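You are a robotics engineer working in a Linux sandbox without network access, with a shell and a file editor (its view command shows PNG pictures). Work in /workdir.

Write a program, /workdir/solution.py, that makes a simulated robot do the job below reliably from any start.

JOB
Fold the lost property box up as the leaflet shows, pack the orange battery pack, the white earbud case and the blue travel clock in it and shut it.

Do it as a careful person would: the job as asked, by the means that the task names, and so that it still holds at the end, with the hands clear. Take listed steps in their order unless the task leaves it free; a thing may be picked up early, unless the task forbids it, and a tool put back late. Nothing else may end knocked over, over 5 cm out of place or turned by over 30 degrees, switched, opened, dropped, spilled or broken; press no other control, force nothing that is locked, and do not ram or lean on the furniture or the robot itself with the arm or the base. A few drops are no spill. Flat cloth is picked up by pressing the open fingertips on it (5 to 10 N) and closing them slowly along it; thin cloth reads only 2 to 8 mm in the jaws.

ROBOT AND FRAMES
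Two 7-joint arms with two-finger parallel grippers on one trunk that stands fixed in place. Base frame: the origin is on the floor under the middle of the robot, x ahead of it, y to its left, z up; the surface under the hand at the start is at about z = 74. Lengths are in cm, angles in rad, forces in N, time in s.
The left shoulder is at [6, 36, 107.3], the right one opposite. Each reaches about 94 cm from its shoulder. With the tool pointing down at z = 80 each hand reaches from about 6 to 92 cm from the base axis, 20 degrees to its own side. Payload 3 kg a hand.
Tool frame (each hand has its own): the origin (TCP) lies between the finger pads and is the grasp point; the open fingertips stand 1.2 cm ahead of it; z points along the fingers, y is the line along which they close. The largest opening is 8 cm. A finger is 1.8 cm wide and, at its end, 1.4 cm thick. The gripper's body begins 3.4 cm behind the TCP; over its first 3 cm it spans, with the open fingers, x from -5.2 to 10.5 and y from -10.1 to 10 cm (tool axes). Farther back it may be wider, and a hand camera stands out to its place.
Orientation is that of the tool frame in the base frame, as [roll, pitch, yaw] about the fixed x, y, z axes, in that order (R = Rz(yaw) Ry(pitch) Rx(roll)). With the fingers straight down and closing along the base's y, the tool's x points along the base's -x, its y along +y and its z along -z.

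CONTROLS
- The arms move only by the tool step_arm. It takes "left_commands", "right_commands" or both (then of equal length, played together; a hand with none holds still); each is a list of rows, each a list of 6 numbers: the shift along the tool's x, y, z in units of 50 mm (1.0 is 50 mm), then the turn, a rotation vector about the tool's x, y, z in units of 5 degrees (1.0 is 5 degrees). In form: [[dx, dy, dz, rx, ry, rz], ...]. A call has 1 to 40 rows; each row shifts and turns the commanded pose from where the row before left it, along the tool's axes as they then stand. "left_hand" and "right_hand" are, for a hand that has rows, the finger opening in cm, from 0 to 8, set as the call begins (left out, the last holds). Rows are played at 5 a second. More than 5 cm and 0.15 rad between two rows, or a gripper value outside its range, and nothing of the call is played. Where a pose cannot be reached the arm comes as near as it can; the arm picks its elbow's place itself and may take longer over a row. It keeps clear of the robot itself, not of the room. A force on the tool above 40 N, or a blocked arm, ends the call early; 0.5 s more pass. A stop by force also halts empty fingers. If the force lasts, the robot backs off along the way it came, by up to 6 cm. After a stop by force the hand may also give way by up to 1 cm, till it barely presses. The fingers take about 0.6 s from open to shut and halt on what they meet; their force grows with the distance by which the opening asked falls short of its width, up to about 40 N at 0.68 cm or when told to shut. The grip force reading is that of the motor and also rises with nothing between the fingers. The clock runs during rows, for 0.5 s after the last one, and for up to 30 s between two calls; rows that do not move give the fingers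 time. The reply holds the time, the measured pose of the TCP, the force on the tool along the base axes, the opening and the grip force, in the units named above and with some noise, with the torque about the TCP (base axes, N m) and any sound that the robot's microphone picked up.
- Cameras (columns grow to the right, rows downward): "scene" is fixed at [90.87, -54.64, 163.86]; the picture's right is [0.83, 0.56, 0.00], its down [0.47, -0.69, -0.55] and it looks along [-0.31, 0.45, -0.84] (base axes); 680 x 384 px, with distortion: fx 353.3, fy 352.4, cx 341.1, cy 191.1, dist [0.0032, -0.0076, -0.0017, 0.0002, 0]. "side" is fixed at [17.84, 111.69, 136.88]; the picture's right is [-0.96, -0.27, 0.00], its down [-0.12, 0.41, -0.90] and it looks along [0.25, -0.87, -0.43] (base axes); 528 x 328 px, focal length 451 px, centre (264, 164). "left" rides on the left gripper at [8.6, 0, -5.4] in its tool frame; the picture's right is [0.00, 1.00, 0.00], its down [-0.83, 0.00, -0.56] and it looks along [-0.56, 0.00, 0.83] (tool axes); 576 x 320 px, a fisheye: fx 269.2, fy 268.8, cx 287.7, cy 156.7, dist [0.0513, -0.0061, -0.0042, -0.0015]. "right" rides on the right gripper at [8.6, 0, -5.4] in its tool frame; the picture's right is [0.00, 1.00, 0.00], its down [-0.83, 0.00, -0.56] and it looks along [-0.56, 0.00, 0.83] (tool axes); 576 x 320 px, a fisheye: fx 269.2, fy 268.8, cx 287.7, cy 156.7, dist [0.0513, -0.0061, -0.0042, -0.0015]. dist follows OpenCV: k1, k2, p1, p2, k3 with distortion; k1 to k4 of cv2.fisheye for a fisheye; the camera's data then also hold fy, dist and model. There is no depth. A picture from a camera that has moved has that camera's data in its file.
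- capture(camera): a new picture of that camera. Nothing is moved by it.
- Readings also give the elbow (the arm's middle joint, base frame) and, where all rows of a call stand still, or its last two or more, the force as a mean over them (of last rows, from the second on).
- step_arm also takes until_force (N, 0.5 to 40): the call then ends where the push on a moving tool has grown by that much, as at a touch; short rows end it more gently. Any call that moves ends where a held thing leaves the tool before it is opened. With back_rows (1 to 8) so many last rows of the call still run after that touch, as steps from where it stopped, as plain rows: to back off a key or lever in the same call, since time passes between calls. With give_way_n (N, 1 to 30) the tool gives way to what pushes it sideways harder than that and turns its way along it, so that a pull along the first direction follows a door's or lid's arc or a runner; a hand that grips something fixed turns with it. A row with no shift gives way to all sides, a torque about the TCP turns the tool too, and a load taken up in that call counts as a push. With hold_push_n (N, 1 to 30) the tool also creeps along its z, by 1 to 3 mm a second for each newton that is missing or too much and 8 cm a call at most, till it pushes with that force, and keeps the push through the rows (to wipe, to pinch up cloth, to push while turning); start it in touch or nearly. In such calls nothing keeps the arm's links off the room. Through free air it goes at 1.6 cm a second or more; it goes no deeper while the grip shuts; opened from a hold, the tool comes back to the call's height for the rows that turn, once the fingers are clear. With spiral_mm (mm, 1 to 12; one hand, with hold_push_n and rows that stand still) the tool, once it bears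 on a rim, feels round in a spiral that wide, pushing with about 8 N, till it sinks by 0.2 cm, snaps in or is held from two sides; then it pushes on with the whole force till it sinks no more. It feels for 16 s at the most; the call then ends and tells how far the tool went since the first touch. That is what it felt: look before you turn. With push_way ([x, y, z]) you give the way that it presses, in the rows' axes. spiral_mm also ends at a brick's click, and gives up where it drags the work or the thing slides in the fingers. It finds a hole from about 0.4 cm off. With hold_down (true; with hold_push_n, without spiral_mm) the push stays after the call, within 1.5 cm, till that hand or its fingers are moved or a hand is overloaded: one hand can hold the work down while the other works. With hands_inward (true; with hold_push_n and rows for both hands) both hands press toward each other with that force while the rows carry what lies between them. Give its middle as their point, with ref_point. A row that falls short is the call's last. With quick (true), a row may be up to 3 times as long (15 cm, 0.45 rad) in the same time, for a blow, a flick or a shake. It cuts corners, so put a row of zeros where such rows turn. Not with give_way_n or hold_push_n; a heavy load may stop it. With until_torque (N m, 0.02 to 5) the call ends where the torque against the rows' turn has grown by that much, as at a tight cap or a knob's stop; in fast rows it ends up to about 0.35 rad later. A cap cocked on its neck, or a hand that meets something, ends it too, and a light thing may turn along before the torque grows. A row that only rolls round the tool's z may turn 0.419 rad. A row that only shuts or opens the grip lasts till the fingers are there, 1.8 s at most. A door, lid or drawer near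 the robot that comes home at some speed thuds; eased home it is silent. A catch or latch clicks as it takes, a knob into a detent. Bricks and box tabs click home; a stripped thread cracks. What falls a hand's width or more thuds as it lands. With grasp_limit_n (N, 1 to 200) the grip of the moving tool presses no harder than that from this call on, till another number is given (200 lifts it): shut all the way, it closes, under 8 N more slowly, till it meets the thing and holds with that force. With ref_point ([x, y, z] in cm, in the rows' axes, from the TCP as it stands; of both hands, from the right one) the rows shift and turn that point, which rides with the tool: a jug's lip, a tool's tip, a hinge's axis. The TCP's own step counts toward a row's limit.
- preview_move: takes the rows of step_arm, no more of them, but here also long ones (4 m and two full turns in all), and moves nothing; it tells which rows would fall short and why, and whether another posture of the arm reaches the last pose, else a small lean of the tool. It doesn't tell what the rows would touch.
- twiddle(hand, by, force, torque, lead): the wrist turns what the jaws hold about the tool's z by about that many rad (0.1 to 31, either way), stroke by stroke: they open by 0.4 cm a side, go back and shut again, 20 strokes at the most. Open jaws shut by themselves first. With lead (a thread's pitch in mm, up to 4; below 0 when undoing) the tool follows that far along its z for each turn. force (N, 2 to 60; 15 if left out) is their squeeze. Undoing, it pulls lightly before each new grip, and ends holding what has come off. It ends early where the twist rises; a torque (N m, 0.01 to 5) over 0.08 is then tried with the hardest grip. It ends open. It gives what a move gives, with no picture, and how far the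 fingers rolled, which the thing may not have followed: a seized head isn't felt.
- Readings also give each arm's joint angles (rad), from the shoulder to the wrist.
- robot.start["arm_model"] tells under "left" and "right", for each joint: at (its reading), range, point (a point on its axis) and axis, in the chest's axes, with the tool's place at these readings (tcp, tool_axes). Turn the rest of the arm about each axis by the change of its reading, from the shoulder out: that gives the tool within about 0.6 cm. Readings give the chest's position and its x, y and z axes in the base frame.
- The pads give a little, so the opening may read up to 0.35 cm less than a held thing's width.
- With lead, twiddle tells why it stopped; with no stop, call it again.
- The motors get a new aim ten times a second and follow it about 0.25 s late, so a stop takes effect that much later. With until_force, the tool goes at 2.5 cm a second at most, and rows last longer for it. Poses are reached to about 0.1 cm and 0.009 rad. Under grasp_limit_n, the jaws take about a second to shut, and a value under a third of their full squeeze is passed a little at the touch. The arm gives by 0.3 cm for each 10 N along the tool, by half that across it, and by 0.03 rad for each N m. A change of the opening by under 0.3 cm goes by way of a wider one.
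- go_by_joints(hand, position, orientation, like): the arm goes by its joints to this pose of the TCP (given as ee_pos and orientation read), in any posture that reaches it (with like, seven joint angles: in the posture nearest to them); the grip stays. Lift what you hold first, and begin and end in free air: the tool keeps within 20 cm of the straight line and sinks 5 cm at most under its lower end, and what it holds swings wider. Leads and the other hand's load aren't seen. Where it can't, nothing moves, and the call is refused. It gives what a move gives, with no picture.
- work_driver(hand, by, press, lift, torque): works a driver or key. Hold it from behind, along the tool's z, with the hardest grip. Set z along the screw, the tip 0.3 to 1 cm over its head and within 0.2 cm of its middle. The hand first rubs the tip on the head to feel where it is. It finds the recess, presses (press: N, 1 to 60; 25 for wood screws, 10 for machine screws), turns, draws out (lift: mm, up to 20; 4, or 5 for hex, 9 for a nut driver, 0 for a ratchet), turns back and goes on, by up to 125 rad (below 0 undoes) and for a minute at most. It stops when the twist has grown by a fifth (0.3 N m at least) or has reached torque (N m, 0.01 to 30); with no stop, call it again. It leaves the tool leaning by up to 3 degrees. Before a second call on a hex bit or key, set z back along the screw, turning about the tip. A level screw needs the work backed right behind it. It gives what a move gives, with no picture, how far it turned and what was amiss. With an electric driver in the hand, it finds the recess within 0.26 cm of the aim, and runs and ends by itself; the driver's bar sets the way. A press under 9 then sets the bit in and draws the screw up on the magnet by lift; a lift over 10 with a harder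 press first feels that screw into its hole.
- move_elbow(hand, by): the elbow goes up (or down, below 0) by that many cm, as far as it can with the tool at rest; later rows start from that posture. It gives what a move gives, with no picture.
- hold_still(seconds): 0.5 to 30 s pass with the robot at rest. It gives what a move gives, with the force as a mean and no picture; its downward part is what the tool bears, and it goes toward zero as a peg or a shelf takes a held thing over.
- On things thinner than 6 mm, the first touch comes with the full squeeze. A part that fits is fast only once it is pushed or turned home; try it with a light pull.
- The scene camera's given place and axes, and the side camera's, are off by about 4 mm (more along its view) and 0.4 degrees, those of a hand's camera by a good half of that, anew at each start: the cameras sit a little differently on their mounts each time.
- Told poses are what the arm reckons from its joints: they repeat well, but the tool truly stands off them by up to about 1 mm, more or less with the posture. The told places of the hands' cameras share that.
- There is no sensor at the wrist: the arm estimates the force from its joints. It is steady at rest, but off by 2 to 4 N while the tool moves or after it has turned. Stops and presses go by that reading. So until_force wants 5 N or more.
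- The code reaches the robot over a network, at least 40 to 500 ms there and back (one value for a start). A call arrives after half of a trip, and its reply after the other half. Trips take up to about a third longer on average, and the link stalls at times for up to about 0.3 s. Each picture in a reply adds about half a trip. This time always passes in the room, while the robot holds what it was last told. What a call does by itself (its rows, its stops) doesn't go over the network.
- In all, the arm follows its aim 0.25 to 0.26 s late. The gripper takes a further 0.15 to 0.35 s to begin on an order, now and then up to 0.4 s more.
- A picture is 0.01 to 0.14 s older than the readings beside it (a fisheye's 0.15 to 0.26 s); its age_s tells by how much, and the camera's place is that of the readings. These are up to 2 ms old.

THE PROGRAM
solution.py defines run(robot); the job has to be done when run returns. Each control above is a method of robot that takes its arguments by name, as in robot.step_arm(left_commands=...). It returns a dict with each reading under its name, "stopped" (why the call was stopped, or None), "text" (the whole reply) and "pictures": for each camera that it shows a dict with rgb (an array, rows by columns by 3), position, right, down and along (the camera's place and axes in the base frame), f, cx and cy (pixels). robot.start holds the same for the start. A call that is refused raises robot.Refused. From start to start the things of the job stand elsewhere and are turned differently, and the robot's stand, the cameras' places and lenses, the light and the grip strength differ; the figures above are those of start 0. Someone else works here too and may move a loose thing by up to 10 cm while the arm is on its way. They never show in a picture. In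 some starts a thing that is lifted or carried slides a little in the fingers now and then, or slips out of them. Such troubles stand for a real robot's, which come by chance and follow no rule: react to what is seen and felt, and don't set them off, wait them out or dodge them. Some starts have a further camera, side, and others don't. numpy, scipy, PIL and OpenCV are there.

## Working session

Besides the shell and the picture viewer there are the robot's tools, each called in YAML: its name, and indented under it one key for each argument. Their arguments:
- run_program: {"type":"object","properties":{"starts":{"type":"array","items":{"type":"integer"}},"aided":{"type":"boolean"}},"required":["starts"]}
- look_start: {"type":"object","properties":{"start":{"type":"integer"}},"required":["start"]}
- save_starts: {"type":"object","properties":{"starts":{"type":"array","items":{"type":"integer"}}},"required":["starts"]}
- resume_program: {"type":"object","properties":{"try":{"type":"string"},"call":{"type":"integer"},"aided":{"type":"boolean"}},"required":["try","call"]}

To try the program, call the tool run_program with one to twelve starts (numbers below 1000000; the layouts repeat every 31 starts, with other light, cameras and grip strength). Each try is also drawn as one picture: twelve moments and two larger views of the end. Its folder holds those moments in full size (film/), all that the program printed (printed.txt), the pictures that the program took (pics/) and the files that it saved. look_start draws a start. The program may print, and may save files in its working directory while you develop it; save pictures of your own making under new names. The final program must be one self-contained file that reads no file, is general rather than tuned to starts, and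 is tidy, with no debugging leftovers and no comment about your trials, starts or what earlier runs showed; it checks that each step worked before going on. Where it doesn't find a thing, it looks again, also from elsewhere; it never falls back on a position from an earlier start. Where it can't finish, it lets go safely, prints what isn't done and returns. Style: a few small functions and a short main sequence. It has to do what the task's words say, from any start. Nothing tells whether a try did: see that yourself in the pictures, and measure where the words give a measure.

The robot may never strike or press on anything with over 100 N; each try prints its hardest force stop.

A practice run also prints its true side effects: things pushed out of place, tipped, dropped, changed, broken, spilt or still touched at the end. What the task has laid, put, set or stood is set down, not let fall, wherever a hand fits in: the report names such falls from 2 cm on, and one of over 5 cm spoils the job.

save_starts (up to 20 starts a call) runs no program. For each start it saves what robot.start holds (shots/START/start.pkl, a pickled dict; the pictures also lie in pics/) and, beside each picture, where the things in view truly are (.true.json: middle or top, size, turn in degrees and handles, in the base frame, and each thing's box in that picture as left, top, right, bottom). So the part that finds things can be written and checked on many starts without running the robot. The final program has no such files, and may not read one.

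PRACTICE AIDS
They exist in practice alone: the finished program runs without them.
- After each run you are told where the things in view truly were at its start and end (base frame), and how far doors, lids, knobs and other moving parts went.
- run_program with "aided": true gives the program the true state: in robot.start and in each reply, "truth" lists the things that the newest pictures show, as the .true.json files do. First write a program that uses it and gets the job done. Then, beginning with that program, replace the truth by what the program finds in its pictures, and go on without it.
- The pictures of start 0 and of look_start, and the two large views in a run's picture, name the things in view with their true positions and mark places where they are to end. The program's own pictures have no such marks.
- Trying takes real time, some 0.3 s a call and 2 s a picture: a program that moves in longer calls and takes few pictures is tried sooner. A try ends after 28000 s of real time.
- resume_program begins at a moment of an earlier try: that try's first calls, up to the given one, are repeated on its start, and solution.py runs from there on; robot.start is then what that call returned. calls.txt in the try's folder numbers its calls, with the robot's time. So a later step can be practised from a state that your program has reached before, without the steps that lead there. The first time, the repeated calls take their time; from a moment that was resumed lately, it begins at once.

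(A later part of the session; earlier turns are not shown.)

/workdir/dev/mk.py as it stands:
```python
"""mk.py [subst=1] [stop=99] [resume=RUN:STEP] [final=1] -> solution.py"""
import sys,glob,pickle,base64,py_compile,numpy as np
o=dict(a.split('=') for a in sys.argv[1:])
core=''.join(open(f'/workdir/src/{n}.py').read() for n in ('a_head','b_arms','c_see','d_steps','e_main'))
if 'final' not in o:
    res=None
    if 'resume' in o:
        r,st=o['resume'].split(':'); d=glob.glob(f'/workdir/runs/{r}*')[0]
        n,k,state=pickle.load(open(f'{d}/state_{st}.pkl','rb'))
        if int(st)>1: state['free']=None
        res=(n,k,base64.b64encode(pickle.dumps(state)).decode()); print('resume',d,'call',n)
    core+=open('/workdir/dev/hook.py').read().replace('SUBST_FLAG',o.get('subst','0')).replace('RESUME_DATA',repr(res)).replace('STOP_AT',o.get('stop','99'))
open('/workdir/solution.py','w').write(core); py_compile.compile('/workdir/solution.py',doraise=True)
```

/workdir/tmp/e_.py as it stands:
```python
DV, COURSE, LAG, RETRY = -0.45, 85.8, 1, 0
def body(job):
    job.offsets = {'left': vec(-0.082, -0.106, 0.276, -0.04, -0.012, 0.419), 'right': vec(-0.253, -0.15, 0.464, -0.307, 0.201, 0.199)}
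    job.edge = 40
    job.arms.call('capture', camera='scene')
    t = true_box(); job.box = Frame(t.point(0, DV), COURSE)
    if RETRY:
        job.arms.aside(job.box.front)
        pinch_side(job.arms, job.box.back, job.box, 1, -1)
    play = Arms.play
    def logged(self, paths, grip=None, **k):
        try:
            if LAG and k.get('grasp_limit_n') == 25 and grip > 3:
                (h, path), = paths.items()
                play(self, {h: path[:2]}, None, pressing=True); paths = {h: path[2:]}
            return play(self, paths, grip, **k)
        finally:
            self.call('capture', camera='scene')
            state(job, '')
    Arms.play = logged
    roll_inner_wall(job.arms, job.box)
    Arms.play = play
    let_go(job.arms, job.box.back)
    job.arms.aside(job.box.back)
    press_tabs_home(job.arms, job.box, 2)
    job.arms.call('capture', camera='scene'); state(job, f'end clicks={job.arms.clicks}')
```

```bash
cd /workdir && ls && ls tmp | head -50 && cat tmp/eroll.py && cat dev/x.py && diff -r src src_bak_v4
```

```text
__pycache__
dev
pics
runs
shots
solution.py
src
src_bak_1730
src_bak_v2
src_bak_v3
src_bak_v4
start0
tmp
a.png
all0.png
all1.png
all2.png
b.png
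c.py
col.py
d1.txt
d2.txt
dry_35.txt
dry_40.txt
dry_45.txt
dry_55.txt
e270.py
e30.py
e31.py
e32.py
e33.py
e40.py
e_.py
eroll.py
estate.py
final_v1.py
final_v2.py
final_v3.py
final_v4.py
lay.py
lay2.py
m.py
q.py
q2.py
rec.py
s0_left.png
s0_right.png
s0_scene.png
s0_side.png
s1.py
s2.py
s3.py
s4.py
src_039
t1.py
t10.py
t11.py
t12.py
t13.py
t14.py
t2.py
t20.py
t21.py
def body(job):
    job.offsets = {'left': vec(-0.082, -0.106, 0.276, -0.04, -0.012, 0.419), 'right': vec(-0.253, -0.15, 0.464, -0.307, 0.201, 0.199)}
    job.edge = 40
    job.arms.call('capture', camera='scene')
    t = true_box(); job.box = Frame(t.point(0, DV), COURSE)
    if RETRY:
        job.arms.aside(job.box.front)
        pinch_side(job.arms, job.box.back, job.box, 1, -1)
    play = Arms.play
    def logged(self, paths, grip=None, **k):
        try:
            if LAG and k.get('grasp_limit_n') == 25 and grip > 3:
                (h, path), = paths.items()
                play(self, {h: path[:2]}, None, pressing=True); paths = {h: path[2:]}
            return play(self, paths, grip, **k)
        finally:
            self.call('capture', camera='scene')
            state(job, '')
    Arms.play = logged
    roll_inner_wall(job.arms, job.box)
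    Arms.play = play
    let_go(job.arms, job.box.back)
    job.arms.aside(job.box.back)
    press_tabs_home(job.arms, job.box, 2)
    job.arms.call('capture', camera='scene'); state(job, f'end clicks={job.arms.clicks}')
"""x.py FILE: solution.py = core + hook helpers + experiment body (defines body(job))"""
import sys,subprocess
subprocess.run(['python3','/workdir/dev/mk.py']+sys.argv[2:],check=True)
s=open('/workdir/solution.py').read()
s+='''
def state(job, tag=''):
    t = true_box(); A = true_angles(t); ch = {n: a for n, a in A.items() if abs(a - LASTA.get(n, -99)) > 0.9}; LASTA.update(ch)
    r = job.arms.readings; h = (job.arms.last_moved or ['left'])[0]
    p, R = job.arms.pose(h)
    print(tag, (p + R[:, 2] * 1.2 - t.origin) @ t.axes, 'F', np.round(r[h + '_wrist_force']), r[h + '_gripper_width'], r[h + '_grasp_force'], *[f'{short(n)}={a:.0f}' for n, a in ch.items()])
'''+open(sys.argv[1]).read()+'''
def run(robot):
    robot.start = robot.hold_still(seconds=0.5)
    TRUTH.update({x['name']: x for x in robot.start.get('truth') or []})
    job = Job(robot); job.box = true_box() or Frame((59.1, 17), 91); job.angles = true_angles(job.box)
    try:
        body(job)
    except (Trouble, Unfinished) as e:
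        print("FAILED", e)
    finally:
        pickle.dump((LOG, SHOTS), open('log.pkl', 'wb'))
        open('detail.txt', 'w').write('\\n'.join(DETAIL) + '\\n')
'''
open('/workdir/solution.py','w').write(s)
diff -r src/d_steps.py src_bak_v4/d_steps.py
211c211
<     for place in ((18, 2.5, 43), (15, 4.6, 43), (12, 4.8, 43), (10, 4.5, 43), (8.65, 4.2, 43)):
---
>     for place in ((18, 2.5, 43), (15, 4.6, 43), (12, 4.8, 43), (10, 4.5, 43), (8.65, 4.2, 43), (8.65, 3.9, 31), (8.65, 3.6, 20)):
213,214c213,214
<     for place in ((8.65, 3.9, 31, 5.1), (8.65, 3.6, 20, 4.7), (8.65, 3.1, 15, 4.3), (8.65, 2.6, 10, 3.9), (8.65, 2.2, 7, 3.5),
<                   (8.65, 1.9, 5, 3.1), (8.65, 1.9, 2, 2.6), (8.6, 1.9, 0, 1.8), (8.6, 1.9, 0, 1.1)):
---
>     for place in ((8.65, 3.1, 15, 5.1), (8.65, 2.6, 10, 4.6), (8.65, 2.2, 7, 4.0), (8.65, 1.9, 5, 3.4),
>                   (8.65, 1.9, 2, 2.6), (8.6, 1.9, 0, 1.8), (8.6, 1.9, 0, 1.1)):
217,218c217
<     if arms.grip(hand, 0, grasp_limit_n=30) > 1.3:
<         raise Trouble('the inner wall has not come down')
---
>     arms.grip(hand, 0, grasp_limit_n=30)
diff -r src/e_main.py src_bak_v4/e_main.py
446,450c446
<     def lies_flat():
<         straight = {**job.angles, 'wall top': 0, 'inner wall': 0}
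<         return fit_creases(job.views, job.box, straight, {'front wall': (0, 90)})['front wall'] < 25
< 
<     def act(n):
---
>     def act(_):
453,454c449
<         if n == 0 or lies_flat():
<             raise_front_wall(job.arms, job.box)
---
>         raise_front_wall(job.arms, job.box)
```

```bash
cd /workdir && cp tmp/final_v4.py /tmp/final_v4_safe.py && sed -n 170,260p src/d_steps.py && sed -n 425,480p src/e_main.py
```

```text
    def pose(t, gap, h=3.0):
        facing = cos(cam) * side * cos(t) + sin(cam) * end * sin(t)
        off = gap + 0.1 + 0.9 * abs(facing) + 1.8 * math.sqrt(max(0, 1 - facing ** 2))
        return box.pose(side * (9.85 - 4 * sin(t) + off * cos(t)), end * (8.03 + 4 * cos(t) + off * sin(t)), h, cam,
                        np.interp(t, [0, 60], [-8, 0]) if side > 0 else 0, 10 * end)

    arms.go(worker, arms.raised(worker), pose(-25, 1.5, 10), grip=0)
    pinch_side(arms, holder, box, side, -end, 5)
    arms.go(worker, pose(-25, 1.5))
    arms.go(worker, *[pose(t, 0) for t in np.linspace(-12, over, 14)], step=1.2)
    arms.wait(5)
    arms.go(worker, *[pose(t, 0.3) for t in np.linspace(over, 55, 7)], step=1.5)
    arms.go(worker, arms.raised(worker, 12))
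    let_go(arms, holder)


def scoop(arms, hand, holder, box, hinge, length):
    """The holder tips the box, so that the other hand gets under the end of a flat panel."""
    up = tipping(arms, holder, box, -HALF_U, 18)
    arms.go(hand, arms.raised(hand, 12), hinge.pose(length + 3, 12, 28), hinge.pose(length + 3, 2.6, 28), grip=0)
    arms.play({holder: up})
    arms.go(hand, hinge.pose(length - 1.2, 2.6, 28))
    tip_back(arms, holder, up)


def raise_front_wall(arms, box):
    hinge = Hinge(box, 7, HALF_V, 90, 90)
    scoop(arms, box.front, box.back, box, hinge, 10.65)
    arms.go(box.front, *[hinge.arc(t, 9.75 - t / 180, 28 - t / 9) for t in range(22, 93, 7)], step=1.5)
    arms.wait(3)
    arms.go(box.front, hinge.pose(9, 9, 10), step=1.5)


def roll_inner_wall(arms, box):
    """One finger backs the front wall while the other rolls the inner wall over and down."""
    def pose(v, h, lean, opening=5.6):
        return box.pose(-1, v, h, 180, 0, lean, (0, (opening - 0.4) / 2, 1.2))

    hand = box.front
    arms.go(hand, arms.raised(hand, 13), pose(26, 12, 20), pose(26, 2.5, 43), grip=5.6)
    for place in ((18, 2.5, 43), (15, 4.6, 43), (12, 4.8, 43), (10, 4.5, 43), (8.65, 4.2, 43)):
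        arms.go(hand, pose(*place), step=1.0, turn=4)
    for place in ((8.65, 3.9, 31, 5.1), (8.65, 3.6, 20, 4.7), (8.65, 3.1, 15, 4.3), (8.65, 2.6, 10, 3.9), (8.65, 2.2, 7, 3.5),
                  (8.65, 1.9, 5, 3.1), (8.65, 1.9, 2, 2.6), (8.6, 1.9, 0, 1.8), (8.6, 1.9, 0, 1.1)):
        path = [between(hand, arms.aim[hand], pose(*place), share) for share in (1 / 3, 2 / 3, 1, 1)]
        arms.play({hand: path}, place[3], grasp_limit_n=25)
    if arms.grip(hand, 0, grasp_limit_n=30) > 1.3:
        raise Trouble('the inner wall has not come down')


def press_tabs_home(arms, box, clicks):
    """The fingers push the double wall down, and slide on till the palm presses it, till the tabs click."""
    hand = box.front
    for depth in (0.5, 0.25, 0.1, 0.1):
        arms.grip(hand, 0, grasp_limit_n=5)
        try:
            arms.go(hand, box.pose(-1, 8.2, depth), step=0.05, pressing=True, slack=2.5)
            if arms.clicks < clicks:
                arms.wait(6)
            arms.go(hand, (arms.pose(hand)[0], arms.aim[hand][1]), step=0.15)
        except Trouble as trouble:
            print(f'pressing the tabs home: {trouble}')
        if arms.clicks >= clicks:
            break
        arms.grip(hand, 0, grasp_limit_n=200)
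    let_go(arms, hand, 3)


def raise_back_wall(arms, box):
    """Swings the back wall up with the lid on it, while the front hand holds the front wall."""
    hinge, length = Hinge(box, 6, -HALF_V, 270, 270), 25.95
    pinch_front(arms, box)
    scoop(arms, box.back, box.front, box, hinge, length)
    sweep = [hinge.arc(t, length - 1.3 - t / 75, 28 + t * 14 / 90) for t in range(10, 91, 10)]
    arms.go(box.back, *sweep, step=2)
    arms.wait(4)
    arms.go(box.back, *sweep[:0:-1], hinge.pose(30, 9, 32), hinge.pose(30, 26, 30), step=2)
    let_go(arms, box.front)


def fold_flap(arms, box, rise):
    """Grips the flap of the raised lid and folds it while laying the lid back on the table."""
    def pose(rise, angle, out=2.8):
        v = -HALF_V - 21.35 * cos(rise) - out * cos(rise + angle)
        return box.pose(0, v, 0.1 + 21.35 * sin(rise) + out * sin(rise + angle), 180, 0, rise + angle - 90)

    hand = box.back
    pinch_front(arms, box)
    arms.go(hand, pose(rise, 0, 8), grip=8)
    arms.go(hand, pose(rise, 0))
        if n > 0 and overhanging:
            to_work_place(job)
        fold_side(job.arms, job.box, side, 160 + 4 * n, overhanging)
        job.angles[name] = 90

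    job.trusted = ['front wall', 'inner wall'] + COVER
    job.achieve('lift the far side', lift, lambda: job.angle('far side') > 5)
    for side in SIDES:
        name = f'{SIDES[side]} side'
        job.achieve(f'fold the {name} up', fold, lambda: job.angle(name) > 84)


def fold_ears(job):
    for side, end, over, least in ((1, -1, 163, 85), (-1, -1, 163, 85), (-1, 1, 147, 76), (1, 1, 147, 76)):
        name = f'{SIDES[side]} {ENDS[end]} ear'
        job.angles[name] = 90
        job.achieve(f'fold the {name} in', lambda n: fold_ear(job.arms, job.box, side, end, over + 5 * n),
                    lambda: job.angle(name) > least)


def fold_front(job):
    def lies_flat():
        straight = {**job.angles, 'wall top': 0, 'inner wall': 0}
        return fit_creases(job.views, job.box, straight, {'front wall': (0, 90)})['front wall'] < 25

    def act(n):
        job.arms.aside(job.box.front)
        pinch_side(job.arms, job.box.back, job.box, 1, -1)
        if n == 0 or lies_flat():
            raise_front_wall(job.arms, job.box)
        roll_inner_wall(job.arms, job.box)
        let_go(job.arms, job.box.back)
        job.arms.aside(job.box.back)
        press_tabs_home(job.arms, job.box, both_tabs)

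    both_tabs = job.arms.clicks + 2
    job.trusted = TRAY + COVER
    job.angles.update({name: 90 for name in PANELS if name not in COVER + ['floor']})
    job.achieve('roll the front wall over', act, lambda: job.arms.clicks >= both_tabs)


def to_lid_place(job):
    """Slides the tray to where both hands can work the lid, with the near wing out over the table's edge."""
    slide_box(job, job.edge + 10, np.interp(job.edge, [35, 45, 55], [26, 18, 14]))


def fold_back(job):
    def rise():
        return job.lid_swing(LID / (LID + WALL))

    def raise_wall(_):
        to_lid_place(job)
        raise_back_wall(job.arms, job.box)
        job.angles['back wall'] = 30

    def fold(n):
```

```bash
cd /workdir && (echo "DV, COURSE, LAG, RETRY = 0.4, 85.8, 1, 0"; cat tmp/eroll.py) > tmp/e_.py; python3 dev/x.py tmp/e_.py; ls runs | tail -20
```

```text
074_start274
075_start255
075_start256
075_start257
075_start258
075_start259
075_start261
075_start262
076_start263
076_start264
076_start266
076_start268
076_start269
076_start270
076_start273
077_start270
078_start270
079_start270
080_start270
081_start270
```

resume_program:
  try: "076_start270"
  call: 218
  aided: true

```text
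start 270: the program ran to its end; ended at 520 s after 50 calls; force stops 0; side effects: none; picture: runs/082_start270/film.png
truly, at the start (base frame, cm): lost property box middle [61.5, -7.3, 74.1], turned 168.0 degrees; orange battery pack middle [79.6, -39.5, 75.0], turned 87.0 degrees; lost property box inside top [61.5, -7.4, 74.2], turned 168.0 degrees; white earbud case middle [75.6, -49.5, 75.1], turned -176.0 degrees; blue travel clock middle [63.0, 19.4, 74.9], turned 110.0 degrees; lost property box lid flap middle [55.0, -38.7, 74.1], turned to 0.0 degrees (shut 90.0, open 0.0); lost property box right lid wing middle [46.0, -26.6, 74.1], turned to 0.0 degrees (shut 90.0, open 0.0); lost property box lid middle [57.1, -28.6, 74.1], turned to 0.0 degrees (shut 90.0, open 0.0); lost property box right front ear middle [51.9, 6.1, 74.1], turned to -0.0 degrees (shut 90.0, open 0.0); lost property box inner wall middle [65.0, 9.1, 74.1], turned to -0.0 degrees (shut 90.0, open 0.0); lost property box wall top middle [64.4, 6.3, 74.1], turned to -0.0 degrees (shut 90.0, open 0.0); lost property box front wall middle [63.8, 3.6, 74.1], turned to -0.0 degrees (shut 90.0, open 0.0); lost property box right back ear middle [47.4, -15.6, 74.1], turned to 0.0 degrees (shut 90.0, open 0.0); lost property box right side middle [49.6, -4.8, 74.1], turned to 0.0 degrees (shut 90.0, open 0.0); lost property box left lid wing middle [68.1, -31.3, 74.1], turned to 0.0 degrees (shut 90.0, open 0.0); lost property box back wall middle [59.3, -18.1, 74.1], turned to -0.0 degrees (shut 90.0, open 0.0)
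truly, at the end (base frame, cm): lost property box middle [51.2, -1.8, 74.1], turned 176.0 degrees; orange battery pack middle [79.6, -39.5, 75.0], turned 87.0 degrees; lost property box inside top [51.2, -1.9, 74.2], turned 176.0 degrees; white earbud case middle [75.6, -49.5, 75.1], turned -176.0 degrees; blue travel clock middle [73.5, 19.5, 74.9], turned 89.0 degrees; lost property box wall top middle [51.8, 6.4, 79.3], turned to 87.1 degrees (shut 90.0, open 0.0); lost property box inner wall middle [51.7, 6.1, 76.8], turned to 92.1 degrees (shut 90.0, open 0.0); lost property box front wall middle [51.8, 6.7, 76.7], turned to 89.5 degrees (shut 90.0, open 0.0); lost property box right front ear middle [45.1, 6.9, 76.7], turned to 89.6 degrees (shut 90.0, open 0.0); lost property box left front ear middle [58.4, 6.0, 76.6], turned to 89.6 degrees (shut 90.0, open 0.0); lost property box right side middle [41.6, -1.2, 76.7], turned to 89.7 degrees (shut 90.0, open 0.0); lost property box left side middle [60.8, -2.4, 76.7], turned to 90.6 degrees (shut 90.0, open 0.0); lost property box right back ear middle [43.8, -9.6, 76.7], turned to 88.6 degrees (shut 90.0, open 0.0); lost property box left back ear middle [57.4, -10.6, 76.6], turned to 87.8 degrees (shut 90.0, open 0.0); lost property box back wall middle [50.5, -12.9, 74.1], turned to -0.0 degrees (shut 90.0, open 0.0); lost property box lid flap middle [49.1, -33.8, 74.1], turned to 0.9 degrees (shut 90.0, open 0.0)
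truly, parts that move: lost property box lid flap turns from 90 (shut) to 0 (open) degrees: 0 at the start, 0 to 1 on the way, 0.9 at the end; lost property box right lid wing turns from 90 (shut) to 0 (open) degrees: 0 at the start, 0 to 0.1 on the way, 0.1 at the end; lost property box lid turns from 90 (shut) to 0 (open) degrees: 0 at the start, 0 to 0.3 on the way, 0 at the end; lost property box right front ear turns from 90 (shut) to 0 (open) degrees: -0 at the start, -0 to 95.1 on the way, 89.6 at the end; lost property box inner wall turns from 90 (shut) to 0 (open) degrees: -0 at the start, -0 to 99.7 on the way, 92.1 at the end; lost property box wall top turns from 90 (shut) to 0 (open) degrees: -0 at the start, -0 to 99.6 on the way, 87.1 at the end; lost property box front wall turns from 90 (shut) to 0 (open) degrees: -0 at the start, -0 to 90.7 on the way, 89.5 at the end; lost property box right back ear turns from 90 (shut) to 0 (open) degrees: 0 at the start, 0 to 88.6 on the way, 88.6 at the end
 [-1.47 24.47  4.33] F [ 0. -0. -0.] 5.61 0.0 FW=46 WT=1 IW=1 BW=-0 lid=0 NS=82 NBE=89 NFE=82 FS=90 FW=1 FBE=90 FFE=88
 [-1.19 16.5   4.16] F [ 0. -0.  0.] 5.61 0.1 FW=55
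 [-1.17 13.5   6.36] F [-0. -0. -0.] 5.61 0.0 FW=77 NFE=87 FFE=89
 [-1.03 10.61  6.6 ] F [-0.  1.  1.] 5.59 0.1 FW=90 WT=8 IW=7 NFE=91 FS=91
 [-0.89  8.73  6.23] F [-0.  2.  1.] 5.59 0.0 WT=27 IW=14 NFE=93 FFE=91
 [-0.87  7.34  6.11] F [-0.  2.  1.] 5.61 0.1 WT=39 IW=12 NFE=95 FS=90 FFE=95
 [-0.97  7.07  5.13] F [ 0. -2.  4.] 5.14 0.5 FW=90 WT=60 IW=16 NS=86 NW=0 FFE=90
 [-1.01  7.1   4.3 ] F [ 1. -1.  2.] 4.75 0.2 FW=88 WT=83 IW=15 NS=88 NFE=91
 [-1.    7.12  3.55] F [1. 1. 2.] 4.35 0.2 WT=98 NS=90 NFE=90
 [-1.08  7.2   2.99] F [ 1. -1.  3.] 3.86 1.0 WT=99 IW=27
 [-1.06  7.33  2.35] F [ 1. -1.  1.] 3.78 0.7 FW=89 IW=39
 [-1.24  7.6   1.99] F [ 1. -2.  2.] 3.11 0.9 IW=49
 [-1.35  7.69  1.94] F [ 0. -3.  1.] 2.65 0.9 IW=56
 [-1.28  7.9   1.89] F [ 0. -6.  1.] 1.87 2.5 IW=64
 [-1.27  7.97  1.98] F [ 0. -7.  1.] 1.32 11.1 WT=86 IW=83
 [-1.35  8.33  1.93] F [-1. -5.  1.] 0.63 34.7 WT=81 IW=100
end clicks=2 [-1.44  8.29 10.76] F [-0. -0.  1.] 3.02 0.0 WT=87 IW=92 flap=1 FBE=88
```

```bash
cd /workdir && sed -n 255,270p runs/076_start270/calls.txt | cut -c1-200; sed -n 320,330p runs/076_start270/calls.txt | cut -c1-200; (echo "DV, COURSE, LAG, RETRY = 0, 82.3, 0, 1"; cat tmp/eroll.py) > tmp/e_.py; python3 dev/x.py tmp/e_.py
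```

```text
255 553.2 s hold_still
256 555.0 s step_arm
257 556.5 s step_arm
258 558.9 s step_arm
259 560.7 s step_arm
260 562.1 s step_arm
261 564.5 s step_arm
262 565.5 s hold_still
263 565.6 s capture
264 566.7 s hold_still
265 566.8 s capture
266 568.8 s go_by_joints
267 572.5 s step_arm
268 576.9 s step_arm
269 578.3 s step_arm
270 580.4 s step_arm
320 694.2 s step_arm
321 695.0 s step_arm
322 698.7 s step_arm
323 699.8 s hold_still
324 699.9 s capture
325 701.0 s hold_still
326 701.1 s capture
327 703.0 s go_by_joints
328 704.8 s step_arm
329 706.4 s step_arm
330 707.1 s step_arm
```

resume_program:
  try: "076_start270"
  call: 265
  aided: true

```text
start 270: the program ran to its end; ended at 592 s after 18 calls; force stops 1, the hardest at 42 N; side effects: parcel roll is still touched; parcel inner is still touched; parcel left side is still touched; picture: runs/083_start270/film.png
truly, at the start (base frame, cm): lost property box middle [61.5, -7.3, 74.1], turned 168.0 degrees; orange battery pack middle [79.6, -39.5, 75.0], turned 87.0 degrees; lost property box inside top [61.5, -7.4, 74.2], turned 168.0 degrees; white earbud case middle [75.6, -49.5, 75.1], turned -176.0 degrees; blue travel clock middle [63.0, 19.4, 74.9], turned 110.0 degrees; lost property box lid flap middle [55.0, -38.7, 74.1], turned to 0.0 degrees (shut 90.0, open 0.0); lost property box right lid wing middle [46.0, -26.6, 74.1], turned to 0.0 degrees (shut 90.0, open 0.0); lost property box lid middle [57.1, -28.6, 74.1], turned to 0.0 degrees (shut 90.0, open 0.0); lost property box right front ear middle [51.9, 6.1, 74.1], turned to -0.0 degrees (shut 90.0, open 0.0); lost property box inner wall middle [65.0, 9.1, 74.1], turned to -0.0 degrees (shut 90.0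, open 0.0); lost property box wall top middle [64.4, 6.3, 74.1], turned to -0.0 degrees (shut 90.0, open 0.0); lost property box front wall middle [63.8, 3.6, 74.1], turned to -0.0 degrees (shut 90.0, open 0.0); lost property box right back ear middle [47.4, -15.6, 74.1], turned to 0.0 degrees (shut 90.0, open 0.0); lost property box right side middle [49.6, -4.8, 74.1], turned to 0.0 degrees (shut 90.0, open 0.0); lost property box left lid wing middle [68.1, -31.3, 74.1], turned to 0.0 degrees (shut 90.0, open 0.0); lost property box back wall middle [59.3, -18.1, 74.1], turned to -0.0 degrees (shut 90.0, open 0.0)
truly, at the end (base frame, cm): lost property box middle [52.4, -1.0, 74.2], turned 174.0 degrees; orange battery pack middle [79.6, -39.5, 75.0], turned 87.0 degrees; white earbud case middle [75.6, -49.5, 75.1], turned -176.0 degrees; blue travel clock middle [73.5, 19.5, 74.9], turned 89.0 degrees; lost property box inner wall middle [53.4, 8.2, 79.1], turned to 44.7 degrees (shut 90.0, open 0.0); lost property box left back ear middle [58.2, -9.9, 76.9], turned to 89.9 degrees (shut 90.0, open 0.0); lost property box wall top middle [53.7, 10.8, 78.1], turned to 71.3 degrees (shut 90.0, open 0.0); lost property box front wall middle [53.5, 9.1, 76.0], turned to 48.3 degrees (shut 90.0, open 0.0); lost property box left side middle [61.9, -2.1, 76.8], turned to 90.6 degrees (shut 90.0, open 0.0); lost property box right front ear middle [46.7, 7.9, 76.6], turned to 91.1 degrees (shut 90.0, open 0.0); lost property box left front ear middle [59.9, 6.5, 76.6], turned to 88.3 degrees (shut 90.0, open 0.0); lost property box back wall middle [51.1, -12.0, 74.3], turned to -1.3 degrees (shut 90.0, open 0.0); lost property box right side middle [42.9, 0.1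, 76.8], turned to 91.5 degrees (shut 90.0, open 0.0); lost property box right back ear middle [44.7, -8.5, 76.8], turned to 88.5 degrees (shut 90.0, open 0.0); lost property box left lid wing middle [61.1, -24.3, 74.2], turned to 1.0 degrees (shut 90.0, open 0.0); lost property box lid middle [49.9, -22.7, 74.2], turned to -0.3 degrees (shut 90.0, open 0.0)
truly, parts that move: lost property box lid flap turns from 90 (shut) to 0 (open) degrees: 0 at the start, 0 to 1 on the way, 1 at the end; lost property box right lid wing turns from 90 (shut) to 0 (open) degrees: 0 at the start, 0 to 0.1 on the way, 0.1 at the end; lost property box lid turns from 90 (shut) to 0 (open) degrees: 0 at the start, -1.8 to 0.1 on the way, -0.3 at the end; lost property box right front ear turns from 90 (shut) to 0 (open) degrees: -0 at the start, -0 to 93 on the way, 91.1 at the end; lost property box inner wall turns from 90 (shut) to 0 (open) degrees: -0 at the start, -0 to 98.4 on the way, 44.7 at the end; lost property box wall top turns from 90 (shut) to 0 (open) degrees: -0 at the start, -0 to 91.6 on the way, 71.3 at the end; lost property box front wall turns from 90 (shut) to 0 (open) degrees: -0 at the start, -0 to 59.6 on the way, 48.3 at the end; lost property box right back ear turns from 90 (shut) to 0 (open) degrees: 0 at the start, 0 to 88.6 on the way, 88.5 at the end
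 [-0.66 24.06  4.31] F [ 0. -0. -0.] 5.61 0.0 FW=41 WT=38 IW=44 BW=-0 lid=-0 flap=1 NS=92 NW=0 NBE=88 NFE=91 FS=90 FW=1 FBE=90 FFE=87
 [-0.83 16.21  4.25] F [ 1. -1.  1.] 5.61 0.2
 [-0.88 13.12  6.33] F [-0. -1.  1.] 5.61 0.0
 [-0.91 10.07  6.58] F [-0. -1.  1.] 5.61 0.0 FW=42 WT=41 IW=46
 [-0.91  9.05  6.65] F [-1.  9. 12.] 5.59 0.1 FW=49 WT=80 IW=37 FFE=89
  !![16] body/roll_inner_wall/logged: stopped in row 3 (left hand): the force on the tool passed its limit at 42 N (the readings are from after the stop); the commanded pose is now the mea
 [-0.91  9.04  6.73] F [0. 2. 3.] 5.61 0.0 WT=71 IW=44 BW=-1 FFE=88
FAILED stopped in row 3 (left hand): the force on the tool passed its limit at 42 N (the readings are from after the stop); the commanded pose is now the measured one
```

View /workdir/runs/083_start270/film.png

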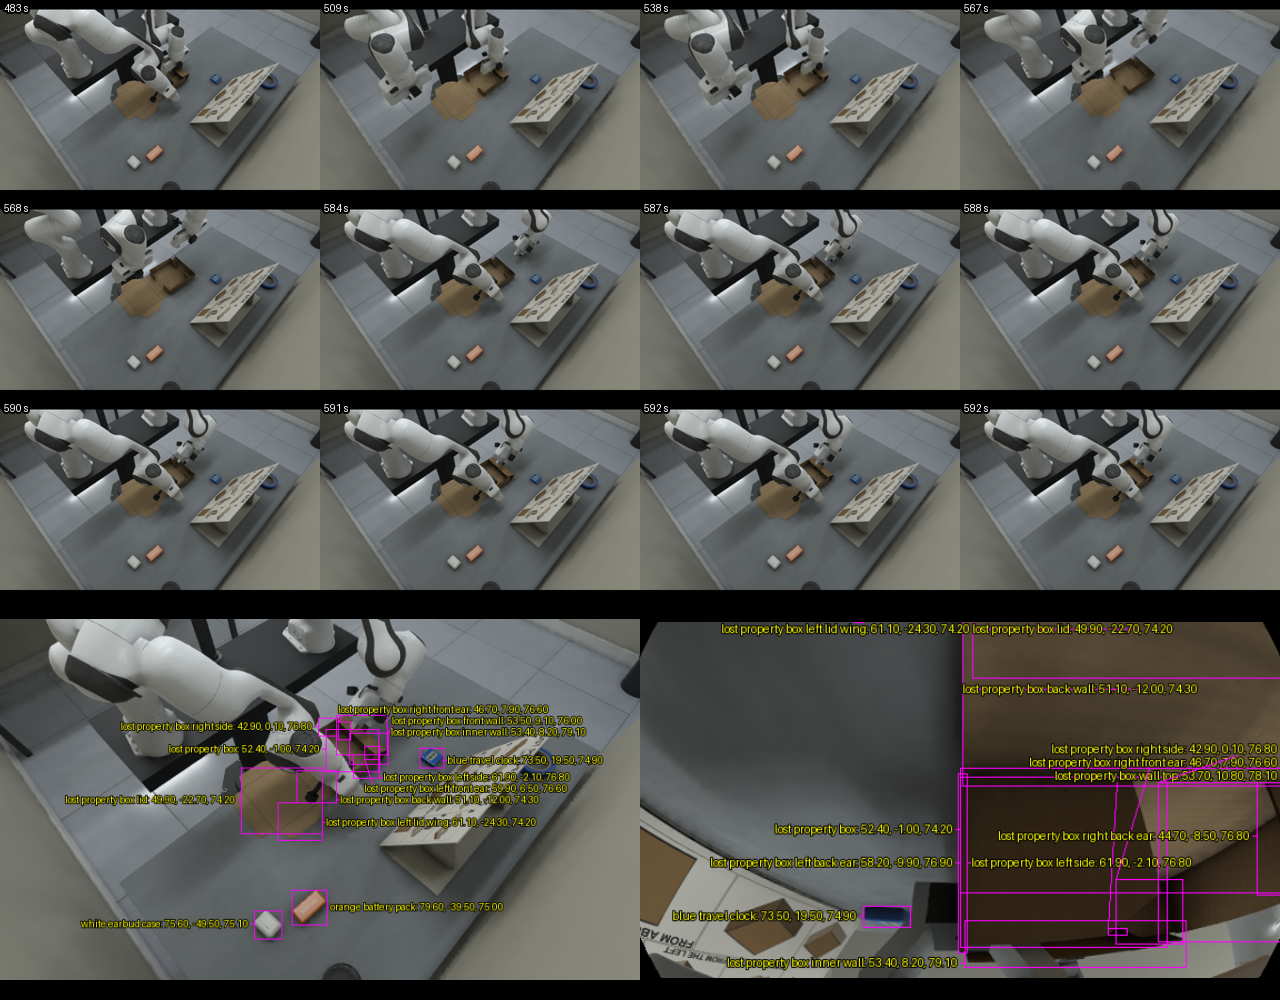

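```bash
cd /workdir; sed -n 1,140p src/a_head.py
```

```text
"""Folds the lost property box as its leaflet shows, packs the three things and shuts it.

Lengths are in cm and angles in degrees. Places on the box are (u, v, h): u across it, away from
the robot; v along it, from the lid toward the front wall; h above the table. The hand on the
side of the front wall is the box's front hand, the other one its back hand.
"""
import functools
import itertools
import math
import re

import cv2
import numpy as np
from scipy.optimize import least_squares
from scipy.spatial.transform import Rotation

X, Z = np.eye(3)[::2]
HANDS = ('left', 'right')
SIDE = {'left': 1, 'right': -1}
TABLE = 74.0                    # height of the table top
REACH = 78.0                    # level distance from the shoulder that an upright hand reaches well
FARTHEST = 88.5                 # and that the tip of a far-leaning hand reaches
TIP = (0, 0, 1.2)               # middle of the fingertips, in the tool frame
TOE = (-0.9, 0, 1.2)            # their edge on the side away from the camera
CAMERA = np.array([8.6, 0, -5.4])

HALF_U, HALF_V, WALL, LID, WING = 9.6, 8.45, 5.2, 16.2, 4.5
WING_U, WING_V, HEADROOM = 9.2, -23.45, 4.8
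THINGS = {                      # length, width, height
    'orange battery pack': (8.2, 4.2, 2.0),
    'white earbud case': (5.8, 4.4, 2.2),
    'blue travel clock': (5.2, 5.2, 1.8),
}


class Trouble(Exception):
    """A move or a look did not go as planned; the step may be tried again."""


class Unfinished(Exception):
    """A step could not be done."""


# ---------------------------------------------------------------- geometry

def vec(*values):
    return np.array(values, float)


def unit(v):
    return v / np.linalg.norm(v)


def sin(angle):
    return math.sin(math.radians(angle))


def cos(angle):
    return math.cos(math.radians(angle))


def tan(angle):
    return math.tan(math.radians(angle))


def heading(v):
    return math.degrees(math.atan2(v[1], v[0]))


def wrap(angle, middle=0, period=360):
    return (angle - middle + period / 2) % period + middle - period / 2


def spin(axis, angle):
    return Rotation.from_rotvec(unit(axis) * math.radians(angle)).as_matrix()


def turned(pose, point, axis, angle):
    R = spin(axis, angle)
    return point + R @ (pose[0] - point), R @ pose[1]


def shoulder(hand):
    return vec(6, 36 * SIDE[hand], TABLE)


class Frame:
    """Axes (u, v, h) on the table. They are mirrored where v points to the robot's right."""

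    def __init__(self, origin, course):
        self.origin, self.course = vec(origin[0], origin[1], TABLE), course
        v = vec(cos(course), sin(course), 0)
        self.mirror = 1 if v[1] > 0 else -1
        self.axes = np.column_stack([np.cross(v, Z) * self.mirror, v, Z])
        self.front, self.back = HANDS[::self.mirror]

    def point(self, u, v, h=0):
        return self.origin + self.axes @ vec(u, v, h)

    def place(self, local):
        return self.origin + np.asarray(local) @ self.axes.T

    def toward(self, other, share):
        return Frame(self.origin + (other.origin - self.origin) * share,
                     self.course + wrap(other.course - self.course) * share)

    def near(self, other, distance, angle):
        return (np.linalg.norm(self.origin - other.origin) < distance
                and abs(wrap(self.course - other.course)) < angle)

    def pose(self, u, v, h, cam=180, lu=0, lv=0, at=TIP):
        """The tool's point `at` on (u, v, h), its camera toward `cam`, leaning by lu and lv."""
        z = -unit(self.axes @ vec(tan(lu), tan(lv), 1))
        x = self.axes @ vec(cos(cam), sin(cam), 0)
        x = unit(x - z * (x @ z))
        R = np.column_stack([x, np.cross(z, x), z])
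        return self.point(u, v, h) - R @ (vec(*at) * vec(1, self.mirror, 1)), R


BASE = Frame((0, 0), 90)
```

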